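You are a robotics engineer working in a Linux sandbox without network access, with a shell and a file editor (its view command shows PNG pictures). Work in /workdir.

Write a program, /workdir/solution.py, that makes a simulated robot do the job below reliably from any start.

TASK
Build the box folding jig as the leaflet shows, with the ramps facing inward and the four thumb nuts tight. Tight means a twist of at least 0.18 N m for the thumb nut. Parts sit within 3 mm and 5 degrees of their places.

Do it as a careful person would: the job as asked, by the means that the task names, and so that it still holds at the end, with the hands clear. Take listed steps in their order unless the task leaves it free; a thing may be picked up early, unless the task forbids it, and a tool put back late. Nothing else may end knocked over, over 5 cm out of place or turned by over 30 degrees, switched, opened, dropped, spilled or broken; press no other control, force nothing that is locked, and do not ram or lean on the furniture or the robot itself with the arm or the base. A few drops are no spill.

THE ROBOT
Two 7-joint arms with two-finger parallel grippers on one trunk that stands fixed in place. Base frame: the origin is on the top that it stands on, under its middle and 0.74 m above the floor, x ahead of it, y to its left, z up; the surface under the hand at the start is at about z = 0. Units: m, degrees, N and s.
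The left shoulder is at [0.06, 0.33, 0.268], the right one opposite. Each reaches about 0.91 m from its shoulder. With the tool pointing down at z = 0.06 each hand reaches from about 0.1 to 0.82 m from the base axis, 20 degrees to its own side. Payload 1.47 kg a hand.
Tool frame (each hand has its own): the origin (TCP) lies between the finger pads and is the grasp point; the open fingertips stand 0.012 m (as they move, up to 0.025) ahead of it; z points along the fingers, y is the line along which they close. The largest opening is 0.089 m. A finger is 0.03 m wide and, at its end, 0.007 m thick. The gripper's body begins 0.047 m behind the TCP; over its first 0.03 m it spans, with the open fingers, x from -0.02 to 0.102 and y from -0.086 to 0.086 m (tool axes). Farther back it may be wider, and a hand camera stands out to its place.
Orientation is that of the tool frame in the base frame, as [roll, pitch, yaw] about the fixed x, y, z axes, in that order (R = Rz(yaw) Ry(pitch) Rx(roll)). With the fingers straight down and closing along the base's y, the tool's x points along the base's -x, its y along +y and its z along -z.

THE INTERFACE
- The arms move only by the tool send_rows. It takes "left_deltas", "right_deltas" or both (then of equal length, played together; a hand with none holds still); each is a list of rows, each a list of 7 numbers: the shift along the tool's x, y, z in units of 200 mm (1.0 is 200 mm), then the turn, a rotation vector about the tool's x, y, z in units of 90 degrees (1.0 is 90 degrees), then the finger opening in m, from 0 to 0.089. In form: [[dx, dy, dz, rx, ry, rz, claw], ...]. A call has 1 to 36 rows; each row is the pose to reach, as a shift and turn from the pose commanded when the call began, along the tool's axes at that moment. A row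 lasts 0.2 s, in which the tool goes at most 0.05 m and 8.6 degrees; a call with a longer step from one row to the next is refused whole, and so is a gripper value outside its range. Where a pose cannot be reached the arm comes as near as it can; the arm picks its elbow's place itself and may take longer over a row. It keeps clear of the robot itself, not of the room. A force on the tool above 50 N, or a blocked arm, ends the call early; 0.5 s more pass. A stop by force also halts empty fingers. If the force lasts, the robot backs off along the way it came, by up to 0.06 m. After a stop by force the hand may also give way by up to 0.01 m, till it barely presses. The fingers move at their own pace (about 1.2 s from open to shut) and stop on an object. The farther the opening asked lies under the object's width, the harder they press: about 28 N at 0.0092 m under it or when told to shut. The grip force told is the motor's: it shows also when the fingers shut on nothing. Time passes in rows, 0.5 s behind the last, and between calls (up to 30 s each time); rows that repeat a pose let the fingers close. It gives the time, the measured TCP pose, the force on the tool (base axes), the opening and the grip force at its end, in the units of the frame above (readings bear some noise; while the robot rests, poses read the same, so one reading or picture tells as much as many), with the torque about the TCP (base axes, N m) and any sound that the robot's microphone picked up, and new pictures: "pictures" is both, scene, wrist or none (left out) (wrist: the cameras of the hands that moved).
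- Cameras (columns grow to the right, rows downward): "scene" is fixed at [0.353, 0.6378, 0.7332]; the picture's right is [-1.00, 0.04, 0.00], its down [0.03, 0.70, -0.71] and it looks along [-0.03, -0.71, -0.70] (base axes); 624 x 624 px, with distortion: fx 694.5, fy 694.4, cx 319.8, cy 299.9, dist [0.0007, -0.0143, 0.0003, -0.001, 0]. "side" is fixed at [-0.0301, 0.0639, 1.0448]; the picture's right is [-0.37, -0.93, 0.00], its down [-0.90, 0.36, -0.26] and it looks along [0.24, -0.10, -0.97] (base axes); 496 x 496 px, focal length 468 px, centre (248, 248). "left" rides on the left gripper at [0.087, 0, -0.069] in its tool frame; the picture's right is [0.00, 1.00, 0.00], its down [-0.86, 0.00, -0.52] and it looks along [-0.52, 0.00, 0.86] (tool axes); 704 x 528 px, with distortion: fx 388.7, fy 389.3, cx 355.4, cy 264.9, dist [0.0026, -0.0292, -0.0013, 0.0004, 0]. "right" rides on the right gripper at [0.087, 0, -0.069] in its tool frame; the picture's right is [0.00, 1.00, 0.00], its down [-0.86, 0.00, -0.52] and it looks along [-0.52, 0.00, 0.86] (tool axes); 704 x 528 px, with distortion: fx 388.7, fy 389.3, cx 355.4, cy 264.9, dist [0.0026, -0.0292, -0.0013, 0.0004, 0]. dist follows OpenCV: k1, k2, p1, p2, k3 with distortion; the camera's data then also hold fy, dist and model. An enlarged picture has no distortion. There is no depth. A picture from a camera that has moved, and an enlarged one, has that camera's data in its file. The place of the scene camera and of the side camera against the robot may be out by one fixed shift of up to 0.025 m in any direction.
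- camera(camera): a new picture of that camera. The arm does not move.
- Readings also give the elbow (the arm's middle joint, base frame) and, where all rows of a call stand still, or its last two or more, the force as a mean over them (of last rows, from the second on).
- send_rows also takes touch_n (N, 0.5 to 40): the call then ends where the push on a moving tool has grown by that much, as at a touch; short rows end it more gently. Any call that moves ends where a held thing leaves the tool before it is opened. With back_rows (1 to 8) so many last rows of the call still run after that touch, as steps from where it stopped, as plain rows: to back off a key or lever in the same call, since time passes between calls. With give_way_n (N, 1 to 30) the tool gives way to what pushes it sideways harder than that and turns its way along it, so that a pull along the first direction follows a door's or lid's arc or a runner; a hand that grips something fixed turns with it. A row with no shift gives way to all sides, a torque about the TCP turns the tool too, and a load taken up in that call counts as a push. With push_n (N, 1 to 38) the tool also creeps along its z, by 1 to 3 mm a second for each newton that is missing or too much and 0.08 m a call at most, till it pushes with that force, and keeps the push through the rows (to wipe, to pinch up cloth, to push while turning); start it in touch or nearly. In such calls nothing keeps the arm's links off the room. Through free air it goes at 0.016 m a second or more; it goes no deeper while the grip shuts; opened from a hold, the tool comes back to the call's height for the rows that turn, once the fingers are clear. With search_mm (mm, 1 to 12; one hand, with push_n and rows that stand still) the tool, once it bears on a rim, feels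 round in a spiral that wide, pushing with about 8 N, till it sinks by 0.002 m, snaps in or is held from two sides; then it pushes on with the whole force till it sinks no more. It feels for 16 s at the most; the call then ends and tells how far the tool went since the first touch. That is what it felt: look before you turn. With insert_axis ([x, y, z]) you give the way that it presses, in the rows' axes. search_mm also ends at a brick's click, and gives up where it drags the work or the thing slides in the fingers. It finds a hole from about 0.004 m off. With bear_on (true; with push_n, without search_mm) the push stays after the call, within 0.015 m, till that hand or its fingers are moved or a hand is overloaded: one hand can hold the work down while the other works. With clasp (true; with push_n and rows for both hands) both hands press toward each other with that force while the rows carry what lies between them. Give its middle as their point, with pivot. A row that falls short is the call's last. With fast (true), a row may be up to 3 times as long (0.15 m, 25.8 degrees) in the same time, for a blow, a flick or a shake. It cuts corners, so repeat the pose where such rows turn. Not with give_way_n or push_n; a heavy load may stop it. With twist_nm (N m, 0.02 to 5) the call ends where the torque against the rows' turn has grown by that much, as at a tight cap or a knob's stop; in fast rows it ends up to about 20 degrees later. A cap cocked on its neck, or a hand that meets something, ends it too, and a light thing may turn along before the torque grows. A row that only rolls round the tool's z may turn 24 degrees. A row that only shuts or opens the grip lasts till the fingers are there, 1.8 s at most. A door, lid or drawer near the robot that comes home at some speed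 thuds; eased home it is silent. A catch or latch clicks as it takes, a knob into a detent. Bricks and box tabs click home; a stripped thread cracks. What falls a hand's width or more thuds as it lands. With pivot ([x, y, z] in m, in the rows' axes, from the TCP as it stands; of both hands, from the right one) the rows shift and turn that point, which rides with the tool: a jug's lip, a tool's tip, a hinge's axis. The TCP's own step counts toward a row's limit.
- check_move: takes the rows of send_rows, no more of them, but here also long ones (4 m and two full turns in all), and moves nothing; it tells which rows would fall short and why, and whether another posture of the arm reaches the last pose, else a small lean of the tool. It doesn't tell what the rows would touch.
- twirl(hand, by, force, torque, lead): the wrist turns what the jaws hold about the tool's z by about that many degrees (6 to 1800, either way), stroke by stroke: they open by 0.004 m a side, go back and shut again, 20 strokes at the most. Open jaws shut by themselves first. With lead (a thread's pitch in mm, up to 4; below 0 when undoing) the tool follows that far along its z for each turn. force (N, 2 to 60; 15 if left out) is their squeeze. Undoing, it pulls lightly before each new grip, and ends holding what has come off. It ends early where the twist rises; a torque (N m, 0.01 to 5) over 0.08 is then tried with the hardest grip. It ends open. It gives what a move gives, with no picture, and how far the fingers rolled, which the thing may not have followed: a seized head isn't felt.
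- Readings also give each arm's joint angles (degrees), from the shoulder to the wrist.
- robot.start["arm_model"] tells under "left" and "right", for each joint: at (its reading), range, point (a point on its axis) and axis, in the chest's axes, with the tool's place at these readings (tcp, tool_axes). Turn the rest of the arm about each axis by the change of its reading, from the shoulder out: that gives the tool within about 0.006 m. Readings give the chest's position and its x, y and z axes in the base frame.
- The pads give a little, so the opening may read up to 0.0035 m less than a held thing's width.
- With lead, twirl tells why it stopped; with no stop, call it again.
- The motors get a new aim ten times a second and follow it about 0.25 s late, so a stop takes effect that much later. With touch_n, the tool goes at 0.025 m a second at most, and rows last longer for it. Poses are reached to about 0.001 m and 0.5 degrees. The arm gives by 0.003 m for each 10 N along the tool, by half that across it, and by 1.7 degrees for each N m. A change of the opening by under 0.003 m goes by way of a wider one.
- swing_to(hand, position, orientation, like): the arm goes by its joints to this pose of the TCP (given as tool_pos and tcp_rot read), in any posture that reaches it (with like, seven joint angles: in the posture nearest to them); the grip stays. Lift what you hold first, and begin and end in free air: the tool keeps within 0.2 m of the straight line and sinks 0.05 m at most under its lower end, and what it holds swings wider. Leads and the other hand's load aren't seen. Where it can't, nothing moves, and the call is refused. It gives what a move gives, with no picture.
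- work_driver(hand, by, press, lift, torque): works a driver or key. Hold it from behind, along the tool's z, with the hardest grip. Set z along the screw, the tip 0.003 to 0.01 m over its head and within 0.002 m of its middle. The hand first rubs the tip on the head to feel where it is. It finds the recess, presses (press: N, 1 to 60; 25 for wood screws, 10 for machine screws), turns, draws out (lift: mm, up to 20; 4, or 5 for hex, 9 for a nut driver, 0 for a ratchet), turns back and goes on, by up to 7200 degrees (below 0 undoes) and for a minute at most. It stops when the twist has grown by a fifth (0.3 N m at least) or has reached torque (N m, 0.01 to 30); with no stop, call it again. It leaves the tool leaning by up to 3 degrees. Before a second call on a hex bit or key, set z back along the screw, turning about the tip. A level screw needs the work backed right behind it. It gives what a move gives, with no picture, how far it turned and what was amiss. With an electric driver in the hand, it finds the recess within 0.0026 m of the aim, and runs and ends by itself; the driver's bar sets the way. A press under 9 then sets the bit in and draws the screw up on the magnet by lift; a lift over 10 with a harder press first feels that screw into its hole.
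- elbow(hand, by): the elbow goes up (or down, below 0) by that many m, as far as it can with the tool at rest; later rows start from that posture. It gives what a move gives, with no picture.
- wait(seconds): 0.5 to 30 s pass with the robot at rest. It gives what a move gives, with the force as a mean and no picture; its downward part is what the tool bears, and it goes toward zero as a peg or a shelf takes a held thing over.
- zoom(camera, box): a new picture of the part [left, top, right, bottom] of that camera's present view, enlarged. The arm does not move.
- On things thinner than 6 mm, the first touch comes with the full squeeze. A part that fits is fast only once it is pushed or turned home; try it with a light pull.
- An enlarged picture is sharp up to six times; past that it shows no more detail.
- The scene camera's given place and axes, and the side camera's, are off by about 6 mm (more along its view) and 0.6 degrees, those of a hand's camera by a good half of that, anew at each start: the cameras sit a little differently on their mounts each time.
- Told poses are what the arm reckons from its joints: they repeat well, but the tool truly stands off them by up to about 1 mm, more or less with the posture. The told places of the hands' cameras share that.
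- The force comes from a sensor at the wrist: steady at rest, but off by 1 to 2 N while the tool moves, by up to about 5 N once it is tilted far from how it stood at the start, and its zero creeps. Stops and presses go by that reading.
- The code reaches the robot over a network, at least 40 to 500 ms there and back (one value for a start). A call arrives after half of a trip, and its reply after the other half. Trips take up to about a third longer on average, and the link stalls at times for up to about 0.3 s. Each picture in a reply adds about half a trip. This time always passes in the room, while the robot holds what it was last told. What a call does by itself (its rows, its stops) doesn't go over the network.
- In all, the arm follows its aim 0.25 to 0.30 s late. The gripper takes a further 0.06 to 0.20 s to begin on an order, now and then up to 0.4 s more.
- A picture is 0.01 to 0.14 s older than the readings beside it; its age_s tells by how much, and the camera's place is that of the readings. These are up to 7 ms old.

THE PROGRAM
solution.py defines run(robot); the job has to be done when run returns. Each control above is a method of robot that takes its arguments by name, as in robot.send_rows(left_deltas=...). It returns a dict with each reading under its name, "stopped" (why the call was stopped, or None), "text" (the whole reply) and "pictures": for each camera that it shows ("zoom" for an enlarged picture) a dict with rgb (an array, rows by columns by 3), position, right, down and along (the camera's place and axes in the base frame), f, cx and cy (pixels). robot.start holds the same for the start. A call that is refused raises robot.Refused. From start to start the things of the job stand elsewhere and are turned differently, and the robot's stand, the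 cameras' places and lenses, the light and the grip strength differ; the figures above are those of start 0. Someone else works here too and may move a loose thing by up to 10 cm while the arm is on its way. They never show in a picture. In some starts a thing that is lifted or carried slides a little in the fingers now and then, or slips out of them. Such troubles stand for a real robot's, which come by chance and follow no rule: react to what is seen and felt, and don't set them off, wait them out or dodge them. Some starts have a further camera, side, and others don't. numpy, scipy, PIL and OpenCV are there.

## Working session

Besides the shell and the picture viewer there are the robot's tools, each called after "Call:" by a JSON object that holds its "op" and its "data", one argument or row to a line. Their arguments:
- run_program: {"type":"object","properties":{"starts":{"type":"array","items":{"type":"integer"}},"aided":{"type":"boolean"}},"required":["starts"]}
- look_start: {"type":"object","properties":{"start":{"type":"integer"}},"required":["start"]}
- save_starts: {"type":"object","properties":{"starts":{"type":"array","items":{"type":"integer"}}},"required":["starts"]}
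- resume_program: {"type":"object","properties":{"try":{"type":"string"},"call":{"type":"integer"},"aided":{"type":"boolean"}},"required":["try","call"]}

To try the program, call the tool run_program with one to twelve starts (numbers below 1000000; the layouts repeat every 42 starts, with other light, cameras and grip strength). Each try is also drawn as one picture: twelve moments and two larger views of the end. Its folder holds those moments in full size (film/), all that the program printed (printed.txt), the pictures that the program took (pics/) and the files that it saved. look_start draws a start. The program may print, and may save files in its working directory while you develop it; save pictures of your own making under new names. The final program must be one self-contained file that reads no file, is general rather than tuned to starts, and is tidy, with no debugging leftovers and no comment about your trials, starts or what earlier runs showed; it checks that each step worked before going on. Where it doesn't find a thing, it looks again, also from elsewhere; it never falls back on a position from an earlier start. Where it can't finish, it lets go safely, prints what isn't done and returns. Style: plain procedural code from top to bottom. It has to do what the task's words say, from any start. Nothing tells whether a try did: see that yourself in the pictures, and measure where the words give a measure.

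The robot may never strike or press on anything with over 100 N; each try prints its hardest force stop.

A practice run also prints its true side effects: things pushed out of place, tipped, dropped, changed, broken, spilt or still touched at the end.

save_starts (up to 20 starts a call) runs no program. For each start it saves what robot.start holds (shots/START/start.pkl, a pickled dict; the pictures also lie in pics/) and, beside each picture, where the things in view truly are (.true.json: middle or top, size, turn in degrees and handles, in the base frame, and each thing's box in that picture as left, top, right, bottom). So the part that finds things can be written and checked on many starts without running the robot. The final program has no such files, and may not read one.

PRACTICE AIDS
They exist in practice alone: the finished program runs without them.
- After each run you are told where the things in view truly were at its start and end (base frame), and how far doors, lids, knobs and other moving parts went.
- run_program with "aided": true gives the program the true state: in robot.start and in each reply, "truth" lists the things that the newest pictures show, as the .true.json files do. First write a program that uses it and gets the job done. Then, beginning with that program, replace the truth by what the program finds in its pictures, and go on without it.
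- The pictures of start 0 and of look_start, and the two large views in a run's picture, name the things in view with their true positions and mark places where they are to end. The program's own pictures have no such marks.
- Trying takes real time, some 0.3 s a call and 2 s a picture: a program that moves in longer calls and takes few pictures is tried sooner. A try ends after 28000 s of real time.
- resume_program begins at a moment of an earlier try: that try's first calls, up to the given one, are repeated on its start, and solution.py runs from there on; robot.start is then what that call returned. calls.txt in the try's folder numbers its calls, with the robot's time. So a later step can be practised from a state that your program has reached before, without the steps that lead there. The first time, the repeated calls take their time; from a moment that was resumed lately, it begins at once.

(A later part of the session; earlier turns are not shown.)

```bash
cd /workdir && sed -n 285,443p src/6_job.py
```

```text
def hand_over(job, part):
    """Passes a part that was picked up on its side to the other hand, which takes it upright."""
    for _, give, take in meetings(job, part)[:3]:
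        if not (go_to(job, give) and travel(job, take.hand, take.posture, take.entry, clear_other=False)):
            continue
        if not check_hold(job, part):
            return True
        take.tool = min((pose @ take.grip.pose for pose in turned_round(part.kind, [pose_of(job, part)])),
                        key=lambda tool: apart(tool, take.entry)[1])
        entry = take.tool @ frame((0, 0, -LIFT))
        if np.less(apart(entry, take.entry), (25, 15)).all() and glide(job, take.hand, entry):
            if take_hold(job, part, take):
                pose = inverse(tool_pose(job, take.hand)) @ pose_of(job, part)
                release(job, part, -give.entry[:3, 2])
                part.hand, part.pose, part.width = take.hand, pose, take.grip.width
                park(job, give.hand)
                return True
            glide(job, take.hand, entry)
            set_claw(job, take.hand, 89)
        park(job, take.hand)
        break
    return False


def free_seats(job, kind):
    taken = [part.seat for part in job.parts if part.kind == kind]
    return [seat for seat in range(PARTS[kind]) if seat not in taken]


def seat_poses(job, kind):
    """Where parts of a kind are let go; a nut rests on the start of its thread."""
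    return [raised(job.base @ SEATS[kind][seat], THREAD_LENGTH * (kind == "nut")) for seat in free_seats(job, kind)]


def deliver(job, part, kind):
    """Takes a held part to a seat, or one step nearer to that."""
    if not check_hold(job, part):
        return
    options = ways(job, part.hand, part, seat_poses(job, kind), [present_grip(part)], (7,)) if part.kind == kind else []
    if options:
        fit_in_place(job, part, options[0], free_seats(job, kind)[options[0].index])
    elif not (put_aside(job, part, (0,)) or hand_over(job, part) or put_aside(job, part)):
        raise GiveUp(f"a {part.kind} could not be set down")


def fetch(job, kind):
    """Picks up a part of a kind, or else a part that lies in the way of one."""
    parts, targets, plans = loose_parts(job, [kind]), seat_poses(job, kind), []
    if not parts:
        search(job, kind)
        return
    for part in sorted(parts, key=lambda part: part.misses - part.quality - 2 * (part.pose[2, 3] > 25)):
        way = best_pick(job, part, targets)
        if way:
            plans.append((way.cost + 10 * part.misses, part, way, targets))
            if way.cost < 15:
                break
    if not plans:
        for other in loose_parts(job, set(PARTS) - {kind}):
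            distance = min(apart(other.pose, part.pose)[0] for part in parts)
            way = best_pick(job, other, []) if distance < 150 else None
            if way:
                plans.append((distance, other, way, []))
    if not plans:
        job.blocked += 1
        if job.blocked > 2:
            raise GiveUp(f"no hand can get hold of a {kind}")
        for part in parts:
            forget(job, part)
        return
    _, part, way, targets = min(plans, key=lambda plan: plan[0])
    pick_up(job, part, way, targets)
    part.misses += not part.hand


def tighten(job, nut):
    """Runs a nut down its stud in strokes that keep the hand clear, till the twist is reached."""
    solids, yaws, choices = obstacles(job, nut), np.arange(0, 360, 15), []
    tools = job.base @ raised(SEATS["nut"][nut.seat], 30) @ np.array([spin(yaw) @ POINT_DOWN for yaw in yaws])
    for hand in HANDS:
        costs, postures = reach_options(job, hand, raised(tools, LIFT), tools, solids)
        for k in np.flatnonzero(costs < 25):
            posture = solve_arm(job.arms[hand], tools[k:k + 1], postures[k:k + 1])[0]
            turned = posture + np.outer(yaws - 180, np.eye(7)[6])
            cramped = np.abs(yaws - 180)[arm_gap(job, hand, turned, solids, PARK_POSTURE) < 5]
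            stroke = int(cramped.min(initial=735) - 15)
            if stroke >= 30:
                choices.append((costs[k] + 300 / stroke + apart(tool_pose(job, hand), tools[k])[0] / 100, k, stroke,
                                SimpleNamespace(hand=hand, entry=raised(tools[k], LIFT), posture=postures[k])))
    if not choices or nut.misses > 8:
        raise GiveUp("a thumb nut could not be tightened")
    _, k, stroke, way = min(choices, key=lambda choice: choice[0])
    hand, place = way.hand, inverse(job.base) @ tools[k]
    nut.misses += 1
    if not go_to(job, way):
        return
    if not follow_base(job, [take_view(job, hand)]):
        find_base_again(job)
        return
    set_claw(job, hand, 42)
    for _ in range(3600 // stroke):
        if nut.tight or not glide(job, hand, job.base @ place, 5, touch_n=8):
            break
        reply = call(job, "twirl", hand=hand, by=stroke, lead=THREAD_PITCH, torque=NUT_TORQUE)
        job.aim[hand] = tool_pose(job, hand)
        nut.tight = "torque asked for" in (reply["stopped"] or "")
    withdraw(job, hand)
    set_claw(job, hand, 89)
    nut.pose = SEATS["nut"][nut.seat] if nut.tight else nut.pose
    check_seat(job, nut, [take_view(job, hand)])


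# ---------------------------------------------------------------- the job

def build(job):
    """Does whatever comes next in the leaflet's order till a last look shows the jig complete."""
    for _ in range(120):
        kind = next((kind for kind in PARTS if free_seats(job, kind)), None)
        held = [part for part in job.parts if part.hand]
        slack = [part for part in job.parts if part.kind == "nut" and part.seat is not None and not part.tight]
        if held:
            deliver(job, held[0], kind)
        elif slack:
            tighten(job, slack[0])
        elif kind:
            fetch(job, kind)
        else:
            return
    raise GiveUp("too many attempts were needed")


def begin(robot):
    job = SimpleNamespace(robot=robot, reading=robot.start, calls=0, base=None, parts=[], walls=[], leaflet=[],
                          boards=[], refused=[], missed=[], blocked=0, last_seen=(320, 0))
    job.arms = {hand: read_arm(robot.start, hand) for hand in HANDS}
    job.aim = {hand: tool_pose(job, hand) for hand in HANDS}
    job.claw = {hand: 89.0 for hand in HANDS}
    job.mounts = {hand: np.eye(4) for hand in HANDS}
    job.casts = {hand: [] for hand in HANDS}
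    return job


def run(robot):
    job = begin(robot)
    try:
        survey(job)
        build(job)
        print("The jig is built and its four thumb nuts are tight.")
    except (GiveUp, robot.Refused) as reason:
        missing = [f"{len(free_seats(job, kind))} x {kind}" for kind in PARTS if free_seats(job, kind)]
        print(f"Not finished: {reason}. Not in place: {', '.join(missing) or 'nothing'}. "
              f"Tight thumb nuts: {sum(part.tight for part in job.parts)} of 4.")
    for hand in HANDS:
        part = held_by(job, hand)
        if part and not put_aside(job, part):
            glide(job, hand, raised(job.aim[hand], -job.aim[hand][2, 3]), 10, touch_n=5)
            release(job, part)
        park(job, hand)
```

```bash
cd /workdir && cat src/3_seeing.py src/4_finding.py
```

```text
# ---------------------------------------------------------------- pictures

def finger_solids(opening, margin=0.0):
    points = finger_points(opening).reshape(2, -1, 3)
    return [solid(np.vstack([finger + margin * np.array(step) for step in product((-1, 1), repeat=3)]))
            for finger in points]


def camera_of(job, view):
    return view.told @ job.mounts[view.hand]


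def project(job, view, points):
    """Pixels and depths of points in a view."""
    local = apply(inverse(camera_of(job, view)), points)
    return local[..., :2] / np.maximum(local[..., 2:], 5) * view.focal + view.centre, local[..., 2]


def sight_lines(job, view, pixels):
    """Rays through pixels, scaled to a depth of 1."""
    flat = (np.asarray(pixels, float) - view.centre) / view.focal
    return np.concatenate([flat, np.ones_like(flat[..., :1])], axis=-1) @ camera_of(job, view)[:3, :3].T


def sample(image, pixels):
    """Values of an image at a table of pixels; zero outside it."""
    return cv2.remap(image, np.clip(pixels, -9, 9999).astype(np.float32), None, cv2.INTER_LINEAR)


def paint(job, view, solids):
    """Mask of the pixels that the solids cover."""
    mask = np.zeros(view.rgb.shape[:2], np.uint8)
    for corners, _ in solids:
        pixels, depths = project(job, view, corners)
        if depths.min() < 10 < depths.max():
            pixels, depths = project(job, view, np.linspace(corners[:, None], corners[None], 30))
        if depths.max() > 10:
            hull = cv2.convexHull((16 * pixels[depths > 10]).round().astype(np.int32))
            cv2.fillConvexPoly(mask, hull, 1, shift=4)
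    return mask


def grown(mask, pixels):
    kernel = cv2.getStructuringElement(cv2.MORPH_ELLIPSE, (2 * abs(pixels) + 1,) * 2)
    return (cv2.dilate if pixels > 0 else cv2.erode)(mask.astype(np.uint8), kernel)


def take_view(job, hand):
    """A picture of a hand's camera without its distortion, and what the robot hides in it."""
    picture = call(job, "camera", camera=hand)["pictures"][hand]
    focal = np.array([picture["f"], picture.get("fy", picture["f"])])
    centre = np.array([picture["cx"], picture["cy"]]) - 0.5
    lens = np.array([(focal[0], 0, centre[0]), (0, focal[1], centre[1]), (0, 0, 1)])
    layers = np.dstack([picture["rgb"], np.ones(picture["rgb"].shape[:2])]).astype(np.float32)
    layers = cv2.undistort(layers, lens, np.array(picture.get("dist", np.zeros(5)), float))
    told = frame(1000 * np.array(picture["position"]))
    told[:3, :3] = Rotation.from_matrix(np.c_[picture["right"], picture["down"], picture["along"]]).as_matrix()
    view = SimpleNamespace(hand=hand, rgb=layers[..., :3].copy(), focal=focal, centre=centre, told=told,
                           clear=(layers[..., 3] > 0.99).astype(np.uint8), load=held_by(job, hand))
    fingers = finger_solids(opening_of(job, hand), 0.3 if view.load else 1.5)
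    view.fingers = placed(fingers, tool_pose(job, hand))
    for arm, count in ((hand, 10), (OTHER[hand], None)):
        centres, radii = arm_balls(job.arms[arm], posture_of(job, arm))
        for pixel, depth, radius in zip(*project(job, view, centres[0, :count]), radii):
            if depth > 2 * radius:
                cv2.circle(view.clear, pixel.astype(int).tolist(), int(focal[0] * radius / depth), 0, -1)
    levels = np.log(cv2.GaussianBlur(view.rgb, (0, 0), 0.8) + 8)
    view.tones = np.dstack([levels[..., :2] - levels[..., 1:], levels.mean(2)])
    tones = view.tones[::6, ::6].reshape(-1, 3)
    greys = tones[(np.abs(tones - (0.06, 0.1, 4.85)) < (0.11, 0.17, 0.65)).all(1)]
    if len(job.casts[hand]) < 6 and len(greys) > 50:
        job.casts[hand].append(np.median(greys[greys[:, 2] >= np.median(greys[:, 2])], axis=0))
    return view


# Outlines of the colours in the plane of log(red / green) and log(green / blue), with the table at 0.
HUES = {"base": ((0.08, -0.05), (0.27, 0), (0.5, 0.42), (0.36, 0.42), (0.09, 0.1)),
        "long fence": ((0.075, 0.14), (0.15, 0.16), (0.4, 0.45), (0.4, 0.7), (0.075, 0.6)),
        "short fence": ((0.22, -0.1), (2, -0.1), (2, 0.8), (0.7, 0.8)),
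        "clamp": ((0.08, -0.16), (-0.22, -0.07), (-0.34, 0.1), (-2, 0.1), (-2, -2), (0.08, -2)),
        "nut": ((-0.04, 0.56), (0.08, 0.42), (0.2, 0.45), (0.55, 0.85), (0.55, 3), (-0.04, 3)),
        "board": ((-0.085, -0.07), (-0.085, 0.55), (-0.3, 0.55), (-0.3, -0.07)),
        "ground": ((-0.3, -0.1), (0.27, -0.1), (0.5, 0.42), (0.1, 0.5), (-0.3, 0.6)),
        "wall": ((-0.05, 0.7), (-0.05, 3), (-0.5, 3), (-0.5, 0.7))}


def colour_map(job, view, colour, screens=()):
    """Near 1 where the view shows that colour, near -1 where it shows another, 0 where it cannot tell."""
    tones = view.tones - np.median(job.casts[view.hand] or [(0.06, 0.1, 5.2)], axis=0).astype(np.float32)
    known = view.clear & (1 - paint(job, view, view.fingers + list(screens)))
    if colour == "leaflet":
        paper = cv2.morphologyEx(tones[..., 2], cv2.MORPH_CLOSE, np.ones((121, 121), np.uint8))
        return np.clip((paper - tones[..., 2] - 0.25) * 8, -1, 1) * known
    chart = np.zeros((400, 400), np.float32)
    cv2.fillPoly(chart, [(100 * np.array(HUES[colour]) + 120).round().astype(np.int32)], 1)
    share = sample(cv2.GaussianBlur(chart, (0, 0), 2), np.clip(100 * tones[..., :2] + 120, 5, 300))
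    if colour == "nut":
        share[(view.rgb[..., 1] > 240) & (tones[..., 1] > 0.17)] = 1
    return (2 * share - 1) * (known & (view.rgb[..., 2] < 240)) * np.clip(3 * (tones[..., 2] + 2.1), 0, 1)


def hidden(eye, points, solids):
    """Which points lie behind or inside the solids, seen from the eye."""
    rays, covered = points - eye, np.zeros(len(points), bool)
    for _, planes in solids:
        height, slope = planes[:, :3] @ eye + planes[:, 3] + 0.15, rays @ planes[:, :3].T
        crossing = -height / np.where(np.abs(slope) < 1e-9, 1e-9, slope)
        covered |= np.where(slope < 0, crossing, 0).max(1, initial=0) < np.where(slope < 0, 1, crossing).min(1, initial=1)
    return covered


def visible_edges(job, view, kind, pose, screens):
    """Points and directions of a shape's edges that a view shows, in the shape's own frame."""
    model, eye = SHAPES[kind], camera_of(job, view)[:3, 3]
    own_eye, edges = apply(inverse(pose), eye), [model.edges]
    for x, y, radius, foot, top in model.posts:
        bearing = np.arctan2(own_eye[1] - y, own_eye[0] - x)
        opening = np.arccos(min(1, radius / np.hypot(own_eye[0] - x, own_eye[1] - y)))
        for angle in (bearing - opening, bearing + opening):
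            rim = (x + radius * np.cos(angle), y + radius * np.sin(angle))
            edges.append(edge((*rim, foot), (*rim, top)))
    edges = np.vstack(edges)
    edges = edges[np.abs((unit(edges[:, :3] - own_eye) * edges[:, 3:]).sum(1)) < 0.97]
    points = apply(pose, edges[:, :3])
    pixels, depths = project(job, view, points)
    around = pixels[:, None] + 4 * np.array(CORNERS)
    shown = (depths > 30) & sample(view.clear, around).all(1)
    return edges[shown][~hidden(eye, points[shown], placed(model.solids, pose) + view.fingers + screens)]


def measure_edges(job, view, edges, pose, reach):
    """For each edge point: pixels to the nearest clear edge in the picture, its strength, and the
    direction in space in which a shift moves the point across the edge (in pixels for each mm)."""
    camera, points = camera_of(job, view), apply(pose, edges[:, :3])
    pixels, depths = project(job, view, points)
    along = unit(project(job, view, points + edges[:, 3:] @ pose[:3, :3].T)[0] - pixels)
    across = along[:, ::-1] * [1, -1]
    offsets = np.arange(-reach - 1.25, reach + 1.3, 0.5)
    line = pixels[:, None] + offsets[:, None] * across[:, None]
    profile = sum(sample(view.rgb, line + side * along[:, None]) for side in (-1.2, 0, 1.2)) / 3
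    change = profile[:, 3:] - profile[:, :-3]
    slope = np.linalg.norm(2 * change - change.mean(2, keepdims=True), axis=2)
    slope /= profile.mean((1, 2))[:, None] + 60
    before, here, after = slope[:, :-2], slope[:, 1:-1], slope[:, 2:]
    places = offsets[1:-4] + 0.75 + 0.25 * (after - before) / np.maximum(2 * here - before - after, 1e-6)
    strength = np.where((here > before) & (here >= after), here ** 2 / (here ** 2 + 0.1 ** 2), 0)
    best = np.arange(len(edges)), (strength / (1 + (places / reach) ** 2)).argmax(1)
    normals = np.c_[across * view.focal, -(across * (pixels - view.centre)).sum(1)] / depths[:, None]
    return np.clip(places[best], -reach, reach), strength[best], normals @ camera[:3, :3].T


def levers_about(pose, points, normals):
    """How edge points move across their edges with a shift and turn in the axes of a pose."""
    normals = normals @ pose[:3, :3]
    return np.c_[normals, np.radians(np.cross(apply(inverse(pose), points), normals))]


def fit(job, views, kind, guess, slack, screens=(), reaches=(5, 4, 3, 2, 2), axes=np.eye(4), mount_slack=1e-6):
    """Moves a shape, within the slack along the axes, till its edges lie on those in the views.
    Returns the pose and the share of its edges that were found. Can fit the cameras' mounts too."""
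    model, pose, support = SHAPES[kind], guess, 0.0
    middle = frame(model.middle)
    middle[:3, :3] = guess[:3, :3].T @ axes[:3, :3]
    stiffness = 1 / np.r_[slack, np.resize(mount_slack, 12)] ** 2
    for reach in reaches:
        pull = np.r_[difference(pose @ middle, guess @ middle), np.zeros(12)] * stiffness
        matrix, found = np.diag(stiffness), [np.zeros(5)]
        for view in views:
            edges = visible_edges(job, view, kind, pose, list(screens))
            if len(edges):
                misses, strength, normals = measure_edges(job, view, edges, pose, reach)
                points, levers = apply(pose, edges[:, :3]), np.zeros((len(edges), 3, 6))
                levers[:, 0] = levers_about(pose @ middle, points, normals)
                levers[:, 1 + HANDS.index(view.hand)] = -levers_about(camera_of(job, view), points, normals)
                levers = levers.reshape(-1, 18)
                scatter = 0.3 * reach + model.roughness * np.linalg.norm(normals, axis=1)
                agreement = strength / (1 + (misses / (1.5 * scatter)) ** 2) ** 2
                weighted = levers.T * agreement * strength / (3 * scatter ** 2)
                matrix, pull = matrix + weighted @ levers, pull + weighted @ misses
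                found.append(agreement)
        steps = [frame(*step) for step in np.linalg.solve(matrix, pull).reshape(3, 2, 3)]
        pose, support = pose @ middle @ steps[0] @ inverse(middle), np.concatenate(found).mean()
        for hand, step in zip(HANDS, steps[1:]):
            job.mounts[hand] = job.mounts[hand] @ step
    return pose, support


# ---------------------------------------------------------------- finding things

CELL = 6.0
TABLE = np.dstack(np.meshgrid(np.arange(-90, 930, CELL), np.arange(-1050, 900, CELL), indexing="ij"))
LEVEL = (20, 20, 0.05, 0.01, 0.01, 5)
LOOSE = (4, 4, 4, 9, 9, 9)


def table_map(job, views, maps, height):
    """What the views' colour maps say about each cell of a level plane."""
    seen = np.array([sample(image, project(job, view, np.dstack([TABLE, np.full(TABLE.shape[:2], height)]))[0])
                     for view, image in zip(views, maps)])
    return seen.sum(0) / (np.abs(seen).sum(0) + 0.2)


def marks_of(kind):
    """Points of a large thing, and whether its own colour is expected there."""
    if kind == "leaflet":
        points = np.array(list(product(range(15, 305, 14), range(-203, 204, 14), [0])), float)
        drawings = np.array(DRAWINGS)
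        inked = (np.linalg.norm((points[:, None, :2] - drawings[:, :2]) / drawings[:, 2:], axis=2) < 1).any(1)
        return apply(SHEET, points), inked
    size = SHAPES[kind].solids[0][0].max(0)
    points = np.array(list(product(*[np.arange(-half - 10, half + 11, 20) for half in size[:2]], size[2:])))
    on_paper = (np.abs(points[:, :2]) < (81, 61)).all(1) & (kind == "base")
    return points, (np.abs(points) <= size).all(1) & ~on_paper


def sweep(job, views, kind, yaws, count=1):
    """Poses of the base, the boards or the leaflet, tried at every place and turn on the table."""
    points, coloured = marks_of(kind)
    weights = np.where(coloured, 0.5 / coloured.sum(), -0.5 / (~coloured).sum()).astype(np.float32)
    maps = [colour_map(job, view, kind) for view in views]
    layers = {height: np.pad(table_map(job, views, maps, height), 50) for height in set(points[:, 2])}
    rows, columns = TABLE.shape[:2]
    scores = np.zeros((len(yaws), rows, columns), np.float32)
    for score, yaw in zip(scores, yaws):
        cells = (apply(spin(yaw), points)[:, :2] / CELL).round().astype(int) + 50
        for (row, column), height, weight in zip(cells, points[:, 2], weights):
            score += weight * layers[height][row:row + rows, column:column + columns]
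    poses = []
    for _ in range(count):
        turn, row, column = np.unravel_index(scores.argmax(), scores.shape)
        if scores.max() > 0.33:
            guess = frame((*TABLE[row, column], 0), (0, 0, yaws[turn]))
            poses.append(fit(job, views, kind, guess, LEVEL, reaches=(9, 7, 5, 4, 3, 2))[0])
            scores[:, np.linalg.norm(TABLE - TABLE[row, column], axis=2) < 170] = 0
    return poses


def wall(axis, foot):
    spans = [(-1200, 1200), (-1200, 1200), (0, 1200)]
    spans[axis] = (foot, foot + 300)
    return block(*spans)


def find_walls(job, views):
    """The walls ahead and to the left begin where their green meets the table."""
    green = table_map(job, views, [colour_map(job, view, "wall") for view in views], 0)
    for axis, stretch in ((0, np.abs(TABLE[..., 1]) < 600), (1, np.abs(TABLE[..., 0] - 350) < 300)):
        beyond = np.cumsum(((green + 0.3 * np.abs(green)) * stretch).sum(1 - axis)[::-1])
        if beyond.max() > 60:
            job.walls[axis] = wall(axis, TABLE[-1, -1, axis] - CELL * beyond.argmax() - 8)


def resting(kind, roll):
    """A part rolled about its x, lying on the plane z = 0 with its middle over the origin."""
    pose = frame(turn=(roll, 0, 0))
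    return frame(-np.r_[middle_of(kind, pose)[:2], apply(pose, SHAPES[kind].corners)[:, 2].min()]) @ pose


def middle_of(kind, pose):
    return apply(pose, SHAPES[kind].middle)


def slabs(job):
    return job.boards + placed(SHAPES["base"].solids[:1], raised(job.base, 1.3))


def ground_at(job, points):
    """Height of the table, a board or the base under points."""
    heights = [corners[:, 2].max() * ((np.asarray(points)[..., :2] @ planes[:, :2].T + planes[:, 2:] @ (4, 1)).max(-1) < 0)
               for corners, planes in slabs(job)]
    return np.max(heights, axis=0)


def lying_poses(job, kind, point):
    """The ways in which a part may lie flat at a point."""
    rolls = {"clamp": (0, -90), "nut": (0, 90)}.get(kind, (0, 90, -90, 180))
    place = frame((point[0], point[1], ground_at(job, point)))
    return [place @ spin(yaw) @ resting(kind, roll) for roll in rolls
            for yaw in range(0, max(1, 2 * roll) if kind == "nut" else 360, 10)]


def tipped_poses(job, kind, pose):
    """A part that lies across the rim of a board or of the base may have tipped over it."""
    points, poses = apply(pose, SHAPES[kind].edges[:, :3]), []
    for corners, planes in slabs(job):
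        sides, top = planes[np.abs(planes[:, 2]) < 0.5], corners[:, 2].max()
        outside = points @ sides[:, :3].T + sides[:, 3]
        if outside.max(1).min() < 2 and outside.max() > top:
            *outward, offset = sides[outside.max(0).argmax()]
            rim = frame(np.multiply(outward, -offset) + (0, 0, top))
            level = raised(pose, top - points[:, 2].min())
            poses.append(level)
            for back in (0, 3, 6) if kind == "nut" else (2,):
                angle = np.degrees(np.arcsin(top / max(outside.max() - back, 1.35 * top)))
                tip = frame(turn=angle * np.cross((0, 0, 1), outward))
                poses.append(rim @ tip @ inverse(rim) @ frame(np.multiply(outward, -back)) @ level)
    return poses


def levelled(job, kind, pose):
    """A part that seems to lie almost flat on even ground does lie flat."""
    axis = np.abs(pose[2, :3]).argmax()
    lean = np.degrees(np.cross(pose[:3, axis] * np.sign(pose[2, axis]), (0, 0, 1)))
    middle = middle_of(kind, pose)
    flat = frame(middle, lean) @ frame(-middle) @ pose
    points = apply(flat, SHAPES[kind].edges[:, :3])
    sunk = ground_at(job, points).max() - points[:, 2].min()
    sway = np.abs(points - apply(pose, SHAPES[kind].edges[:, :3])).max()
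    return raised(flat, sunk) if abs(sunk) < 2 and sway < 2 else pose


def on_level(job, view, pixel, height):
    eye, ray = camera_of(job, view)[:3, 3], sight_lines(job, view, pixel)
    return eye + ray * (height - eye[2]) / min(ray[2], -0.05)


def slide_to_colour(job, view, image, kind, pose, leeway):
    """Shifts a part sideways, by up to the leeway, to where it covers most of its colour."""
    shadow = paint(job, view, placed(SHAPES[kind].solids, pose))
    if not shadow.any():
        return -np.inf, pose
    middle = middle_of(kind, pose)
    pixel, depth = project(job, view, middle)
    reach = int(leeway * view.focal[0] / max(depth, 80))
    left, top, width, height = cv2.boundingRect(shadow)
    shadow = np.pad(shadow[top:top + height, left:left + width], 3)
    window = cv2.warpAffine(image, np.array([(1.0, 0, reach + 3 - left), (0, 1, reach + 3 - top)]),
                            (width + 2 * reach + 6, height + 2 * reach + 6), flags=cv2.INTER_NEAREST)
    scores = cv2.matchTemplate(window, (1.3 * shadow - 0.3 * grown(shadow, 3)).astype(np.float32), cv2.TM_CCORR)
    _, score, _, spot = cv2.minMaxLoc(scores)
    shift = on_level(job, view, pixel + spot - reach, middle[2]) - on_level(job, view, pixel, middle[2])
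    return score, frame(shift) @ pose


def colour_shares(job, views, maps, kind, pose):
    """Means of the colour maps inside a part's outline and just around it."""
    inside, around = [], []
    for view, image in zip(views, maps):
        shadow = paint(job, view, placed(SHAPES[kind].solids, pose))
        inside.append(image[grown(shadow, -1) > 0])
        around.append(image[grown(shadow, 6) > grown(shadow, 2)])
    return [values.sum() / (np.abs(values).sum() + 40) for values in map(np.concatenate, (inside, around))]


def in_sight(job, view, point):
    pixel, depth = project(job, view, point)
    return (depth > 40 and sample(view.clear, pixel[None, None]).all()
            and not hidden(camera_of(job, view)[:3, 3], point[None], view.fingers + job.leaflet + TRUNK)[0])


def screens_for(job, views, point, without=None):
    """The known things that may stand between the views and what lies near a point."""
    lines = np.array([np.linspace(camera_of(job, view)[:3, 3], point, 20) for view in views]).reshape(1, -1, 3)
    return [body for body in obstacles(job, without)
            if body[0][:, 2].max() > BOARD_TOP + 1 and gap_to([body], lines, 80)[0] < 0]


def lookalikes(job, part):
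    """The things that show a part's colour without being that part."""
    return job.leaflet + [body for other in job.parts if other.kind == part.kind and other is not part
                          for body in placed(SHAPES[other.kind].solids, pose_of(job, other))]


def locate(job, views, part, guesses, leeway, slack=LOOSE, axes=np.eye(4)):
    """The pose near one of the guesses that fits the views best, and from 0 to 1 how well."""
    kind = part.kind
    screens = screens_for(job, views, middle_of(kind, guesses[0]), part)
    maps = [colour_map(job, view, kind, [] if part.hand else lookalikes(job, part)) for view in views]
    slid = sorted((slide_to_colour(job, views[0], maps[0], kind, guess, leeway) for guess in guesses),
                  key=lambda result: -result[0])
    starts, results = [], []
    for score, start in slid:
        if len(starts) < 7 and score >= 0.6 * slid[0][0] and all(apart(start, other)[1] > 22 for other in starts):
            starts.append(start)
    if not part.hand and part.seat is None:
        starts += [slide_to_colour(job, views[0], maps[0], kind, tipped, 8)[1]
                   for start in starts[:5] for tipped in tipped_poses(job, kind, start)]
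    for start in guesses[:1] + starts:
        pose, support = fit(job, views, kind, start, slack, screens, axes=axes)
        inside, around = colour_shares(job, views, maps, kind, pose)
        results.append((pose, 0.6 * support + 0.3 * inside - 0.1 * around))
    return max(results, key=lambda result: result[1])


def coloured_spots(job, view, kind):
    """Places where a view shows a patch of a part's colour, of about its size, that nothing known explains."""
    known = [body for part in job.parts for body in placed(SHAPES[part.kind].solids, pose_of(job, part))]
    unexplained = (colour_map(job, view, kind) > 0.2) & (grown(paint(job, view, known + job.leaflet), 3) == 0)
    _, _, stats, centres = cv2.connectedComponentsWithStats(grown(grown(unexplained, -2), 2))
    spots, size = [], np.ptp(SHAPES[kind].corners, axis=0)
    for pixels, centre in zip(stats[1:, 4], centres[1:]):
        spot = on_level(job, view, centre, size[2] / 2 + 5)
        spot = on_level(job, view, centre, size[2] / 2 + ground_at(job, spot))
        share = pixels * (project(job, view, spot)[1] / view.focal[0]) ** 2 / (size[0] * size[1])
        if 0.25 < share < 5 and (TABLE[0, 0] < spot[:2]).all() and (spot[:2] < TABLE[-1, -1]).all():
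            spots.append((min(share, 1) - np.linalg.norm(centre - view.centre) / 600, spot, view))
    return spots


def forget(job, part):
    job.last_seen = middle_of(part.kind, pose_of(job, part))
    job.parts = [other for other in job.parts if other is not part]


def overlap(job, first, second):
    """Whether two parts claim the same space."""
    points = apply(pose_of(job, first), (SHAPES[first.kind].edges[:, :3] + SHAPES[first.kind].middle) / 2)
    return gap_to(placed(SHAPES[second.kind].solids, pose_of(job, second)), points[None])[0] < -2


def find_parts(job, views, kind):
    """Adds the parts of a kind that the views show and that are not known yet."""
    tried = []
    for _ in range(3 * PARTS[kind] + 4):
        spots = [entry for view in views for entry in coloured_spots(job, view, kind)
                 if sum(np.linalg.norm(entry[1] - spot) < 25 and 1 + (seen is view) for spot, seen in tried) < 2]
        if not spots:
            break
        _, spot, view = max(spots, key=lambda entry: entry[0])
        tried.append((spot, view))
        part = SimpleNamespace(kind=kind, hand=None, seat=None, tight=False, misses=0)
        part.views = [view] + [other for other in views if other is not view and in_sight(job, other, spot)][:3]
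        pose, part.quality = locate(job, part.views, part, lying_poses(job, kind, spot), 35)
        part.pose = levelled(job, kind, pose)
        ground = [colour_map(job, seen, "ground", screens_for(job, [seen], spot)) for seen in part.views]
        rivals = [other for other in job.parts if overlap(job, part, other)]
        if (part.quality > 0.42 and colour_shares(job, part.views, ground, kind, pose)[1] > 0.5
                and all(other.seat is None and other.quality < part.quality for other in rivals)):
            job.parts = [other for other in job.parts if all(other is not rival for rival in rivals)] + [part]
```

```bash
cd /workdir && cat mk.sh dev/guard.py dev/vlib.py dev/notwirl.py dev/up.py
```

```text
#!/bin/bash
# mk.sh limit extra...
L=$1; shift
cat src/*.py > solution.py; sed "s/LIMIT_S/$L/" dev/guard.py >> solution.py; for f in "$@"; do cat $f >> solution.py; done
python3 -m py_compile solution.py; grep -n "while " solution.py


# ---- dev only
import time as _time, pickle as _pickle, traceback as _tb
np.set_printoptions(precision=1,suppress=True,linewidth=200)
_T0=_time.time(); _LIMIT=LIMIT_S; _LOG=open('log.txt','w')
def _log(*a): print(*a,file=_LOG,flush=True)
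def _lite(job):
    d={k:v for k,v in vars(job).items() if k!='robot'}
    d['reading']={x:y for x,y in job.reading.items() if x not in('pictures','truth')}
    d['parts']=[SimpleNamespace(**{**vars(p),'views':[]}) for p in job.parts]; return d
_call=call
def call(job,name,**a):
    if _time.time()-_T0>_LIMIT: _log('DEV TIME BUDGET'); raise SystemExit('dev time budget')
    t=_time.time()
    try: r=_call(job,name,**a)
    except job.robot.Refused as e:
        _log('#%d REFUSED'%job.calls,name,np.array(a.get('position',0))*1000,np.round(a.get('like',0)),str(e)[:200]); raise
    hand=a.get('hand') or ('left' if 'left_deltas' in a else 'right')
    if name in('camera','zoom'):
        c=dict(list(r['pictures'].values())[0]); c['rgb']=cv2.imencode('.jpg',c['rgb'],[1,96,cv2.IMWRITE_JPEG_SAMPLING_FACTOR,cv2.IMWRITE_JPEG_SAMPLING_FACTOR_444])[1]
        _pickle.dump(dict(pic=c,args=a,truth=r.get('truth'),job=_lite(job)),open('v%04d.pkl'%job.calls,'wb'))
        _log('#%d %s %s [%.1f/%d]'%(job.calls,name,a['camera'],_time.time()-t,_time.time()-_T0))
    elif hand+'_tool_pos' in r:
        extra=[l[:170] for l in r['text'].split('\n') if not l.startswith(('time','left_','right_','chest','left j','right j','head'))]
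        off=' off %d'%np.abs(np.array(a['like'])-r[hand+'_joint angles']).max() if 'like' in a else ''
        _log('#%d %s %s t=%s'%(job.calls,name[:5],hand[0],r['time']),np.round(np.array(r[hand+'_tool_pos'])*1000,1).tolist(),r[hand+'_tcp_rot'],'F',r[hand+'_ft_force'],'Tz',r[hand+'_ft_torque'][2],'w %.1f'%(1000*r[hand+'_width']),('q %s%s'%(np.round(r[hand+'_joint angles']).astype(int).tolist(),off) if off else ''),'!%s'%extra if extra else '','[%d]'%(_time.time()-_T0))
    return r
def _ps(job,p):
    P=pose_of(job,p); return '%s%s y%.0f t%.0f%s%s'%(p.kind[:2],middle_of(p.kind,P),yaw_of(P),tilt_of(P),' in '+p.hand[0] if p.hand else '',' seat%d'%p.seat if p.seat is not None else '')
def _wrap(name,pre=None,post=None):
    f=globals()[name]
    def g(job,*a,**k):
        if pre: _log('>',name,pre(job,*a,**k))
        r=f(job,*a,**k)
        if post:
            s=post(r,job,*a,**k)
            if s: _log('  <',name,s)
        return r
    globals()[name]=g
_wrap('survey',None,lambda r,job:'base %s %.1f '%(job.base[:3,3],yaw_of(job.base))+str([difference(np.eye(4),m) for m in job.mounts.values()])+'; '.join(_ps(job,p)+' q%.2f'%p.quality for p in job.parts))
_wrap('pick_up',lambda job,p,w,t:_ps(job,p)+' %s cost %.1f grip %.1f'%(w.hand,w.cost,w.grip.cost),lambda r,job,p,*a:'' if p.hand else 'FAILED')
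_wrap('locate',None,lambda r,job,v,p,g,*a,**k:'%s %s q%.2f %s'%(p.kind[:2],'held' if p.hand else 'loose' if p.seat is None else 'seat',r[1],difference(g[0],r[0])) if len(v)<3 else '')
_wrap('fit',None,lambda r,job,v,kind,g,*a,**k:'base s%.2f %s'%(r[1],difference(g,r[0])[[0,1,2,5]]) if kind=='base' else '')
_wrap('check_seat',None,lambda r,job,p,v:'' if r else 'NOT SEATED')
_wrap('check_hold',None,lambda r,job,p:'' if r else 'SLIPPED')
_wrap('look_again',None,lambda r,job,h,p:_ps(job,p) if r else 'GONE')
_wrap('sink_onto',None,lambda r,job,h,g,f:'%s %s'%('ok' if r else 'STUCK',(tool_pose(job,h)-g)[:3,3]))
for _n in('put_aside','hand_over','tighten','fit_in_place'): _wrap(_n,lambda job,p,*a:_ps(job,p))
for _n in('search','find_base_again'): _wrap(_n,lambda job,*a:'SEARCH %s'%(a,))
_run=run
def run(robot):
    try: _run(robot); _log('END',int(_time.time()-_T0))
    except Exception: _log('CRASH',_tb.format_exc()); print('CRASH')
import sys,pickle,glob,json,time,types,cv2,numpy as np
np.set_printoptions(precision=2,suppress=True,linewidth=200)
S=types.ModuleType('S'); exec(compile(''.join(open(f).read() for f in sorted(glob.glob('/workdir/src/*.py'))),'ALL','exec'),S.__dict__)
KIND={'jig base':'base','long fence':'long fence','short fence':'short fence','corner clamp':'clamp','thumb nut':'nut','jig leaflet':'leaflet','clamp board':'board','fence board':'board'}
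def load(f):
    d=pickle.load(open(f,'rb')); d['pic']['rgb']=cv2.imdecode(d['pic']['rgb'],1); return d
class Rob:
    def camera(s,camera): return {'pictures':{camera:s.pic}}
def job_of(d):
    job=types.SimpleNamespace(**d['job']); job.robot=Rob(); job.calls=0
    if not job.casts: job.casts={h:[] for h in S.HANDS}
    return job
def view_of(job,d):
    job.reading=d['job']['reading']; job.robot.pic=d['pic']; v=S.take_view(job,d['args']['camera']); v.truth=d['truth']; return v
def run_views(folder):
    ds=[load(f) for f in sorted(glob.glob(folder+'/v*.pkl'))]; job=job_of(ds[0]); vs=[view_of(job,d) for d in ds]
    T={}
    for d in ds:
        for t in d['truth'] or []: T[t['name'],tuple(t.get('centre',()))]=t
    return job,vs,[t for t in T.values() if t['name'] in KIND]
def tpose(t):
    k=KIND[t['name']]; P=S.frame(np.array(t['centre'])*1000,(0,0,t['yaw']))
    return P@S.frame(-S.SHAPES[k].middle)
def draw(job,v,things,scale=1,screens=[]):
    im=cv2.resize(v.rgb.clip(0,255).astype(np.uint8),None,fx=scale,fy=scale,interpolation=cv2.INTER_CUBIC if scale>1 else cv2.INTER_AREA)
    for k,P in things:
        e=S.visible_edges(job,v,k,P,screens)
        if len(e):
            for u in (S.project(job,v,S.apply(P,e[:,:3]))[0]+.5)*scale-.5: cv2.circle(im,(int(u[0]*16),int(u[1]*16)),10,(0,255,0),-1,cv2.LINE_AA,4)
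    return im
def mont(ims,cols,out):
    ims=list(ims)
    while len(ims)%cols: ims.append(np.zeros_like(ims[0]))
    cv2.imwrite(out,np.vstack([np.hstack(ims[i:i+cols]) for i in range(0,len(ims),cols)])[...,::-1])
def shot_views(n):
    r=Rob(); r.start=pickle.load(open(f'/workdir/shots/{n}/start.pkl','rb')); job=S.begin(r); vs=[]; T={}
    for h in S.HANDS: r.pic=r.start['pictures'][h]; vs.append(S.take_view(job,h))
    for f in glob.glob(f'/workdir/shots/{n}/pics/*.true.json'):
        for t in json.load(open(f))['things']: T[t['name'],tuple(t.get('centre',()))]=t
    return job,vs,[t for t in T.values() if t['name'] in KIND]
_tp=tpose
def tpose(t):
    if t['name']=='jig leaflet': return S.frame([t['centre'][0]*1000,t['centre'][1]*1000,0],(0,0,t['yaw']+90))@S.frame((-99.3,0,0))
    return _tp(t)@S.spin(90*('board' in t['name']))
def tighten(job,nut): nut.tight=True
def run(robot):
    job=begin(robot)
    job.walls, job.leaflet = [wall(0, 680), wall(1, 610),block((470,900),(-1200,1200),(600,1200))], [block((200, 900), (-1200, 1200), (0, 100)),block((470, 900), (-1200, 1200), (0, 280))]
    for hand in HANDS: glide(job, hand, raised(job.aim[hand], max(0, 300 - job.aim[hand][2, 3])), 45)
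    park(job,'left'); park(job,'right')
    for z,up in((300,15),(620,0)):
        P=frame((330,-330,z))@frame(turn=(0,90-up,0))@spin(0)
        c,q=reach_options(job,'right',[P],[P],obstacles(job)); _log(c,q)
        if c[0]<30 and travel(job,'right',q[0],P): take_view(job,'right')
```

```bash
cd /workdir && ls runs/ | tail -12; grep -v "^#" runs/011_start4/log.txt | cut -c1-170 | awk 'NR>60' | head -150
```

```text
007_start32
008_start32
009_start32
010_start11
010_start17
010_start29
010_start35
010_start37
010_start4
011_start1
011_start29
011_start4
  < locate cl held q0.81 [-0.2 -1.3 -1.2 -0.3 -0.3  0.9]
> fit_in_place cl[ 422.6 -384.6   82.8] y151 t0 in r
  < locate cl held q0.85 [ 0.5  1.5  0.3  0.3 -0.1  0.1]
  < fit base s0.81 [-0.1 -0.1  0.1  0. ]
  < locate cl held q0.80 [-0.1  0.7  0.3  0.  -0.   0.1]
  < fit base s0.72 [ 0.2 -0.   0.2  0.1]
  < sink_onto ok [ 0.1  0.1 -0.2]
  < fit base s0.79 [-0.2 -0.  -0.1  0. ]
  < locate cl seat q0.85 [ 0.   0.6  0.2  0.4 -0.9 -0.1]
> pick_up cl[ 252.7 -414.9   14. ] y-128 t0 right cost 4.4 grip 0.0
  < locate cl loose q0.87 [ 0.2 -0.  -0.3  0.2  0.1  0.1]
  < look_again cl[ 252.5 -415.1   14. ] y-128 t0
  < locate cl held q0.81 [-0.5 -0.9 -0.7  0.3 -0.5  0.5]
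> fit_in_place cl[ 251.7 -414.    83.6] y-127 t1 in r
  < locate cl held q0.79 [-0.4  0.4 -0.3 -0.3 -0.2 -0.1]
  < fit base s0.85 [ 0.3  0.   0.1 -0.1]
  < locate cl held q0.82 [ 0.7  0.5  0.2  0.3  0.2 -0.1]
  < fit base s0.83 [-0.4 -0.   0.1  0. ]
  < sink_onto ok [ 0.2  0.  -0.1]
  < fit base s0.87 [ 0.3  0.  -0.1 -0. ]
  < locate cl seat q0.82 [ 0.3  0.1 -0.4  0.4 -0.2 -0.4]
> pick_up cl[ 434.1 -565.1    6. ] y89 t0 right cost 1.8 grip 0.0
  < locate cl loose q0.84 [-0.3  0.3 -0.7 -0.2  0.  -0.4]
  < look_again cl[ 434.1 -565.1    6. ] y89 t0
  < locate cl held q0.85 [-0.3  1.  -0.7 -0.1  0.3  0.7]
> fit_in_place cl[ 433.4 -565.2   75.3] y89 t0 in r
  < locate cl held q0.84 [-0.1 -0.7  0.4 -0.1 -0.1  0.1]
  < fit base s0.84 [-0.4  0.   0.3  0. ]
  < locate cl held q0.83 [ 0.1  0.2 -0.3  0.  -0.1  0. ]
  < fit base s0.81 [ 0.4 -0.1  0.1 -0. ]
  < sink_onto ok [-0.3 -0.2 -0.5]
  < fit base s0.84 [-0.4  0.1  0.1 -0.1]
  < locate cl seat q0.84 [ 0.3  0.1 -0.6  0.1 -0.2  0.3]
> pick_up cl[ 134.4 -446.     6. ] y27 t0 right cost 10.3 grip 0.0
  < locate cl loose q0.88 [ 0.   0.1 -0.9 -0.2 -0.   0. ]
  < look_again cl[ 134.5 -445.9    6. ] y27 t0
  < locate cl held q0.85 [ 0.2  1.2 -0.7  0.6  0.3  0. ]
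> fit_in_place cl[ 133.9 -444.3   75.2] y27 t1 in r
  < locate cl held q0.86 [-1.4 -0.6 -1.1 -0.5  0.4  0.3]
> fit_in_place cl[351.2 -64.4 467.3] y159 t66 in r
  < locate cl held q0.79 [-0.6 -1.1  1.1  0.2 -0.3 -0.1]
  < fit base s0.83 [ 0.3 -0.1  0.2  0. ]
  < locate cl held q0.79 [ 0.4  0.5 -0.2 -0.  -0.1 -0. ]
  < fit base s0.81 [-0.2 -0.   0.3 -0. ]
  < sink_onto ok [-0.1 -0.1 -0.7]
  < fit base s0.81 [-0.1 -0.1  0.3 -0. ]
  < locate cl seat q0.75 [ 0.6 -0.1 -0.4  0.2  0.1  0.2]
> pick_up nu[ 269.7 -502.9   15. ] y-0 t0 right cost 2.8 grip 0.0
  < locate nu loose q0.82 [-1.7  1.6 -1.9  2.6  2.9 -0. ]
  < look_again nu[ 269.4 -502.6   15. ] y-0 t0
  < locate nu held q0.73 [ 9.8 -0.9 -7.7 -0.1 -7.6 -0. ]
> fit_in_place nu[ 263.2 -495.    77.3] y135 t8 in r
  < locate nu held q0.77 [-5.5  1.6  5.1  0.   2.9  0. ]
  < fit base s0.72 [-1.   0.5 -0.1  0.2]
  < locate nu held q0.76 [-0.5 -0.8 -0.1  0.1  0.8  0. ]
> fit_in_place nu[325.2 -53.3 146.6] y-127 t4 in r
  < locate nu held q0.76 [-2.4 -0.1  1.8 -0.   1.6 -0. ]
  < fit base s0.71 [-0.2 -0.2 -0.3 -0. ]
  < locate nu held q0.75 [-1.1 -0.2  1.1  0.   0.7  0. ]
  < fit base s0.78 [-0.2  0.   0.  -0.1]
  < sink_onto STUCK [0.2 0.8 7.2]
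  < locate nu held q0.75 [-0.8  0.   0.2  0.   0.2  0. ]
  < fit base s0.67 [ 0.6  0.1 -0.2  0. ]
  < locate nu held q0.72 [ 0.3  0.2  0.4 -0.   0.2 -0. ]
  < fit base s0.77 [-0.5 -0.2 -0.  -0. ]
  < sink_onto ok [-0.5  0.4 -0.4]
  < fit base s0.78 [ 0.2  0.2 -0.4 -0.2]
  < locate nu seat q0.84 [ 0.1 -0.9 -0.6  0.2 -2.  -0. ]
> pick_up nu[ 257.  -578.3    7. ] y0 t0 right cost 0.9 grip 0.0
  < locate nu loose q0.82 [ 0.3 -0.2  0.5  0.3  0.1 -0. ]
  < look_again nu[ 257.2 -578.3    7. ] y-0 t0
  < locate nu held q0.74 [ 9.9 -0.9 -8.1 -0.  -7.7 -0. ]
> fit_in_place nu[ 251.1 -571.5   69.1] y135 t8 in r
  < locate nu held q0.71 [-5.   0.9  4.  -0.1 10.7  0. ]
  < fit base s0.87 [ 1.1 -0.5 -0.2  0.1]
  < locate nu held q0.71 [-0.4  0.   0.5 -0.1  0.   0. ]
> fit_in_place nu[ 352.3 -255.   145. ] y-112 t11 in r
  < locate nu held q0.70 [ 0.2 -0.3  0.1 -0.1 -0.6  0. ]
  < fit base s0.85 [ 0.3  0.1  0.  -0. ]
  < locate nu held q0.71 [ 0.4  0.  -0.4  0.  -0.8 -0. ]
  < fit base s0.84 [-0.  -0.1  0.1  0. ]
  < sink_onto STUCK [ 0.3 -0.3  3.5]
  < locate nu held q0.71 [ 0.4  0.2 -0.4  0.  -0.6 -0. ]
  < fit base s0.86 [-0.3 -0.3 -0.  -0. ]
  < locate nu held q0.71 [ 0.6 -0.1 -0.  -0.1 -5.1 -0. ]
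  < fit base s0.84 [0.1 0.4 0.1 0. ]
  < sink_onto ok [0.1 3.7 1.3]
  < fit base s0.89 [-0. -0. -0.  0.]
  < locate nu seat q0.25 [-6.2 -1.5 -0.  -0.  -0.1 -0. ]
  < check_seat NOT SEATED
> pick_up nu[ 432.8 -163.5    7. ] y0 t0 right cost 0.3 grip 0.0
  < locate nu loose q0.85 [-2.4 -1.7 -2.1 -2.5  3.9 -0. ]
  < look_again nu[ 432.2 -163.9    7. ] y0 t0
  < locate nu held q0.72 [-0.5 -0.1 -0.7 -0.  -1.   0. ]
> fit_in_place nu[ 432.2 -162.8   76.4] y-135 t1 in r
  < locate nu held q0.76 [ 0.  -0.7 -0.1  0.1 -0.2  0. ]
  < fit base s0.76 [-0.1 -0.3  0.1 -0. ]
  < locate nu held q0.61 [ 0.3 -0.   0.1 -0.1  0.  -0. ]
  < fit base s0.68 [ 0.4  0.3 -0.2 -0. ]
  < sink_onto STUCK [-0.1 -0.2 16.4]
  < locate nu held q0.76 [ 0.2  0.1 -0.5  0.  -0.5  0. ]
  < fit base s0.78 [-0.1 -0.2  0.  -0. ]
  < locate nu held q0.69 [ 0.4 -0.1  0.  -0.   0.2 -0. ]
  < fit base s0.65 [ 0.2  0.7 -0.1  0. ]
  < sink_onto STUCK [-0.3 -1.1  5.1]
  < locate nu held q0.76 [-0.8  0.   1.2 -0.1 -2.9 -0. ]
  < fit base s0.73 [-0.3 -0.5  0.  -0.1]
  < locate nu held q0.70 [ 0.4 -0.3 -0.2 -0.  -1.  -0. ]
  < fit base s0.64 [ 0.3  0.5 -0.4 -0. ]
  < sink_onto STUCK [0.1 1.  6.1]
> put_aside nu[ 349.6 -256.8  140.4] y-172 t0 in r
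  < locate nu held q0.75 [ 5.5  1.  -4.5 -0.2 -6.7 -0.1]
> pick_up nu[320.4  39.9  13. ] y-112 t0 right cost 4.4 grip 2.0
  < locate nu loose q0.86 [-3.2  0.1 -0.3 -0.5 -4.9 -0. ]
  < look_again nu[321.9  43.3  12.5] y-112 t5
  < locate nu held q0.77 [ 0.8 -0.1  0.2 -0.   1.1 -0. ]
> fit_in_place nu[322.   43.   82.9] y-112 t4 in r
  < locate nu held q0.73 [  1.3   1.    1.9   0.  -25.4   0. ]
  < fit base s0.84 [-0.6 -0.6 -0.1  0.1]
  < locate nu held q0.73 [ 0.2 -0.3  0.5  0.1 -0.1  0. ]
> fit_in_place nu[ 350.2 -255.7  142.5] y-82 t25 in r
  < locate nu held q0.70 [ 0.5  0.1 -0.3 -0.1 -0.4 -0. ]
  < fit base s0.91 [-0.2 -0.1 -0.2  0. ]
  < locate nu held q0.71 [ 0.   0.3  0.1 -0.1  0.1 -0.1]
  < fit base s0.90 [ 0.3  0.1 -0.5  0. ]
  < sink_onto STUCK [-0.3  0.4 10.8]
  < locate nu held q0.71 [ 0.4  0.2  0.3 -0.1 -0.1 -0. ]
  < fit base s0.91 [-0.3 -0.3 -0.2 -0. ]
  < locate nu held q0.71 [-0.6 -0.4  0.2  0.1  0.3  0. ]
  < fit base s0.90 [ 0.5  0.4 -0.3  0. ]
  < sink_onto ok [-0.3 -0.6 -2. ]
  < fit base s0.91 [-0.5 -0.2 -0.3 -0. ]
  < locate nu seat q0.85 [-0.  -0.   0.9 -0.1  0.5  0. ]
> pick_up nu[ 347.9 -520.2   11.7] y1 t40 right cost 5.4 grip 1.5
  < locate nu loose q0.70 [ 0.1  0.6  0.6  1.3 -0.9  0. ]
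  < look_again nu[ 347.9 -520.3   12. ] y0 t41
  < locate nu held q0.71 [-5.2 -0.3 -1.4 -0.1 -7.5 -0. ]
> fit_in_place nu[ 347.9 -524.1   76.7] y90 t49 in r
  < locate nu held q0.82 [ 0.6  0.2  0.6 -0.  -0.1 -0. ]
  < fit base s0.82 [-0.1  0.2  0.1 -0. ]
  < locate nu held q0.72 [  7.1  -0.7   1.1   0.3 -47.1   0.1]
  < fit base s0.74 [ 0.1 -0.2  0.3  0. ]
  < locate nu held q0.80 [-13.    1.    6.4  -0.1  45.4  -0.1]
> fit_in_place nu[158.7 -86.7 137.1] y68 t2 in r
  < locate nu held q0.86 [ 7.  -0.2  3.9 -0.   1.2 -0. ]
  < fit base s0.84 [-0.2 -0.   0.1  0. ]
  < locate nu held q0.85 [-0.1 -0.   0.1  0.   0.5  0. ]
> fit_in_place nu[164.2 -75.1 144.6] y68 t2 in r
  < locate nu held q0.84 [0.1 0.  0.5 0.  0.3 0. ]
  < fit base s0.84 [-0.1 -0.   0.2  0. ]
```

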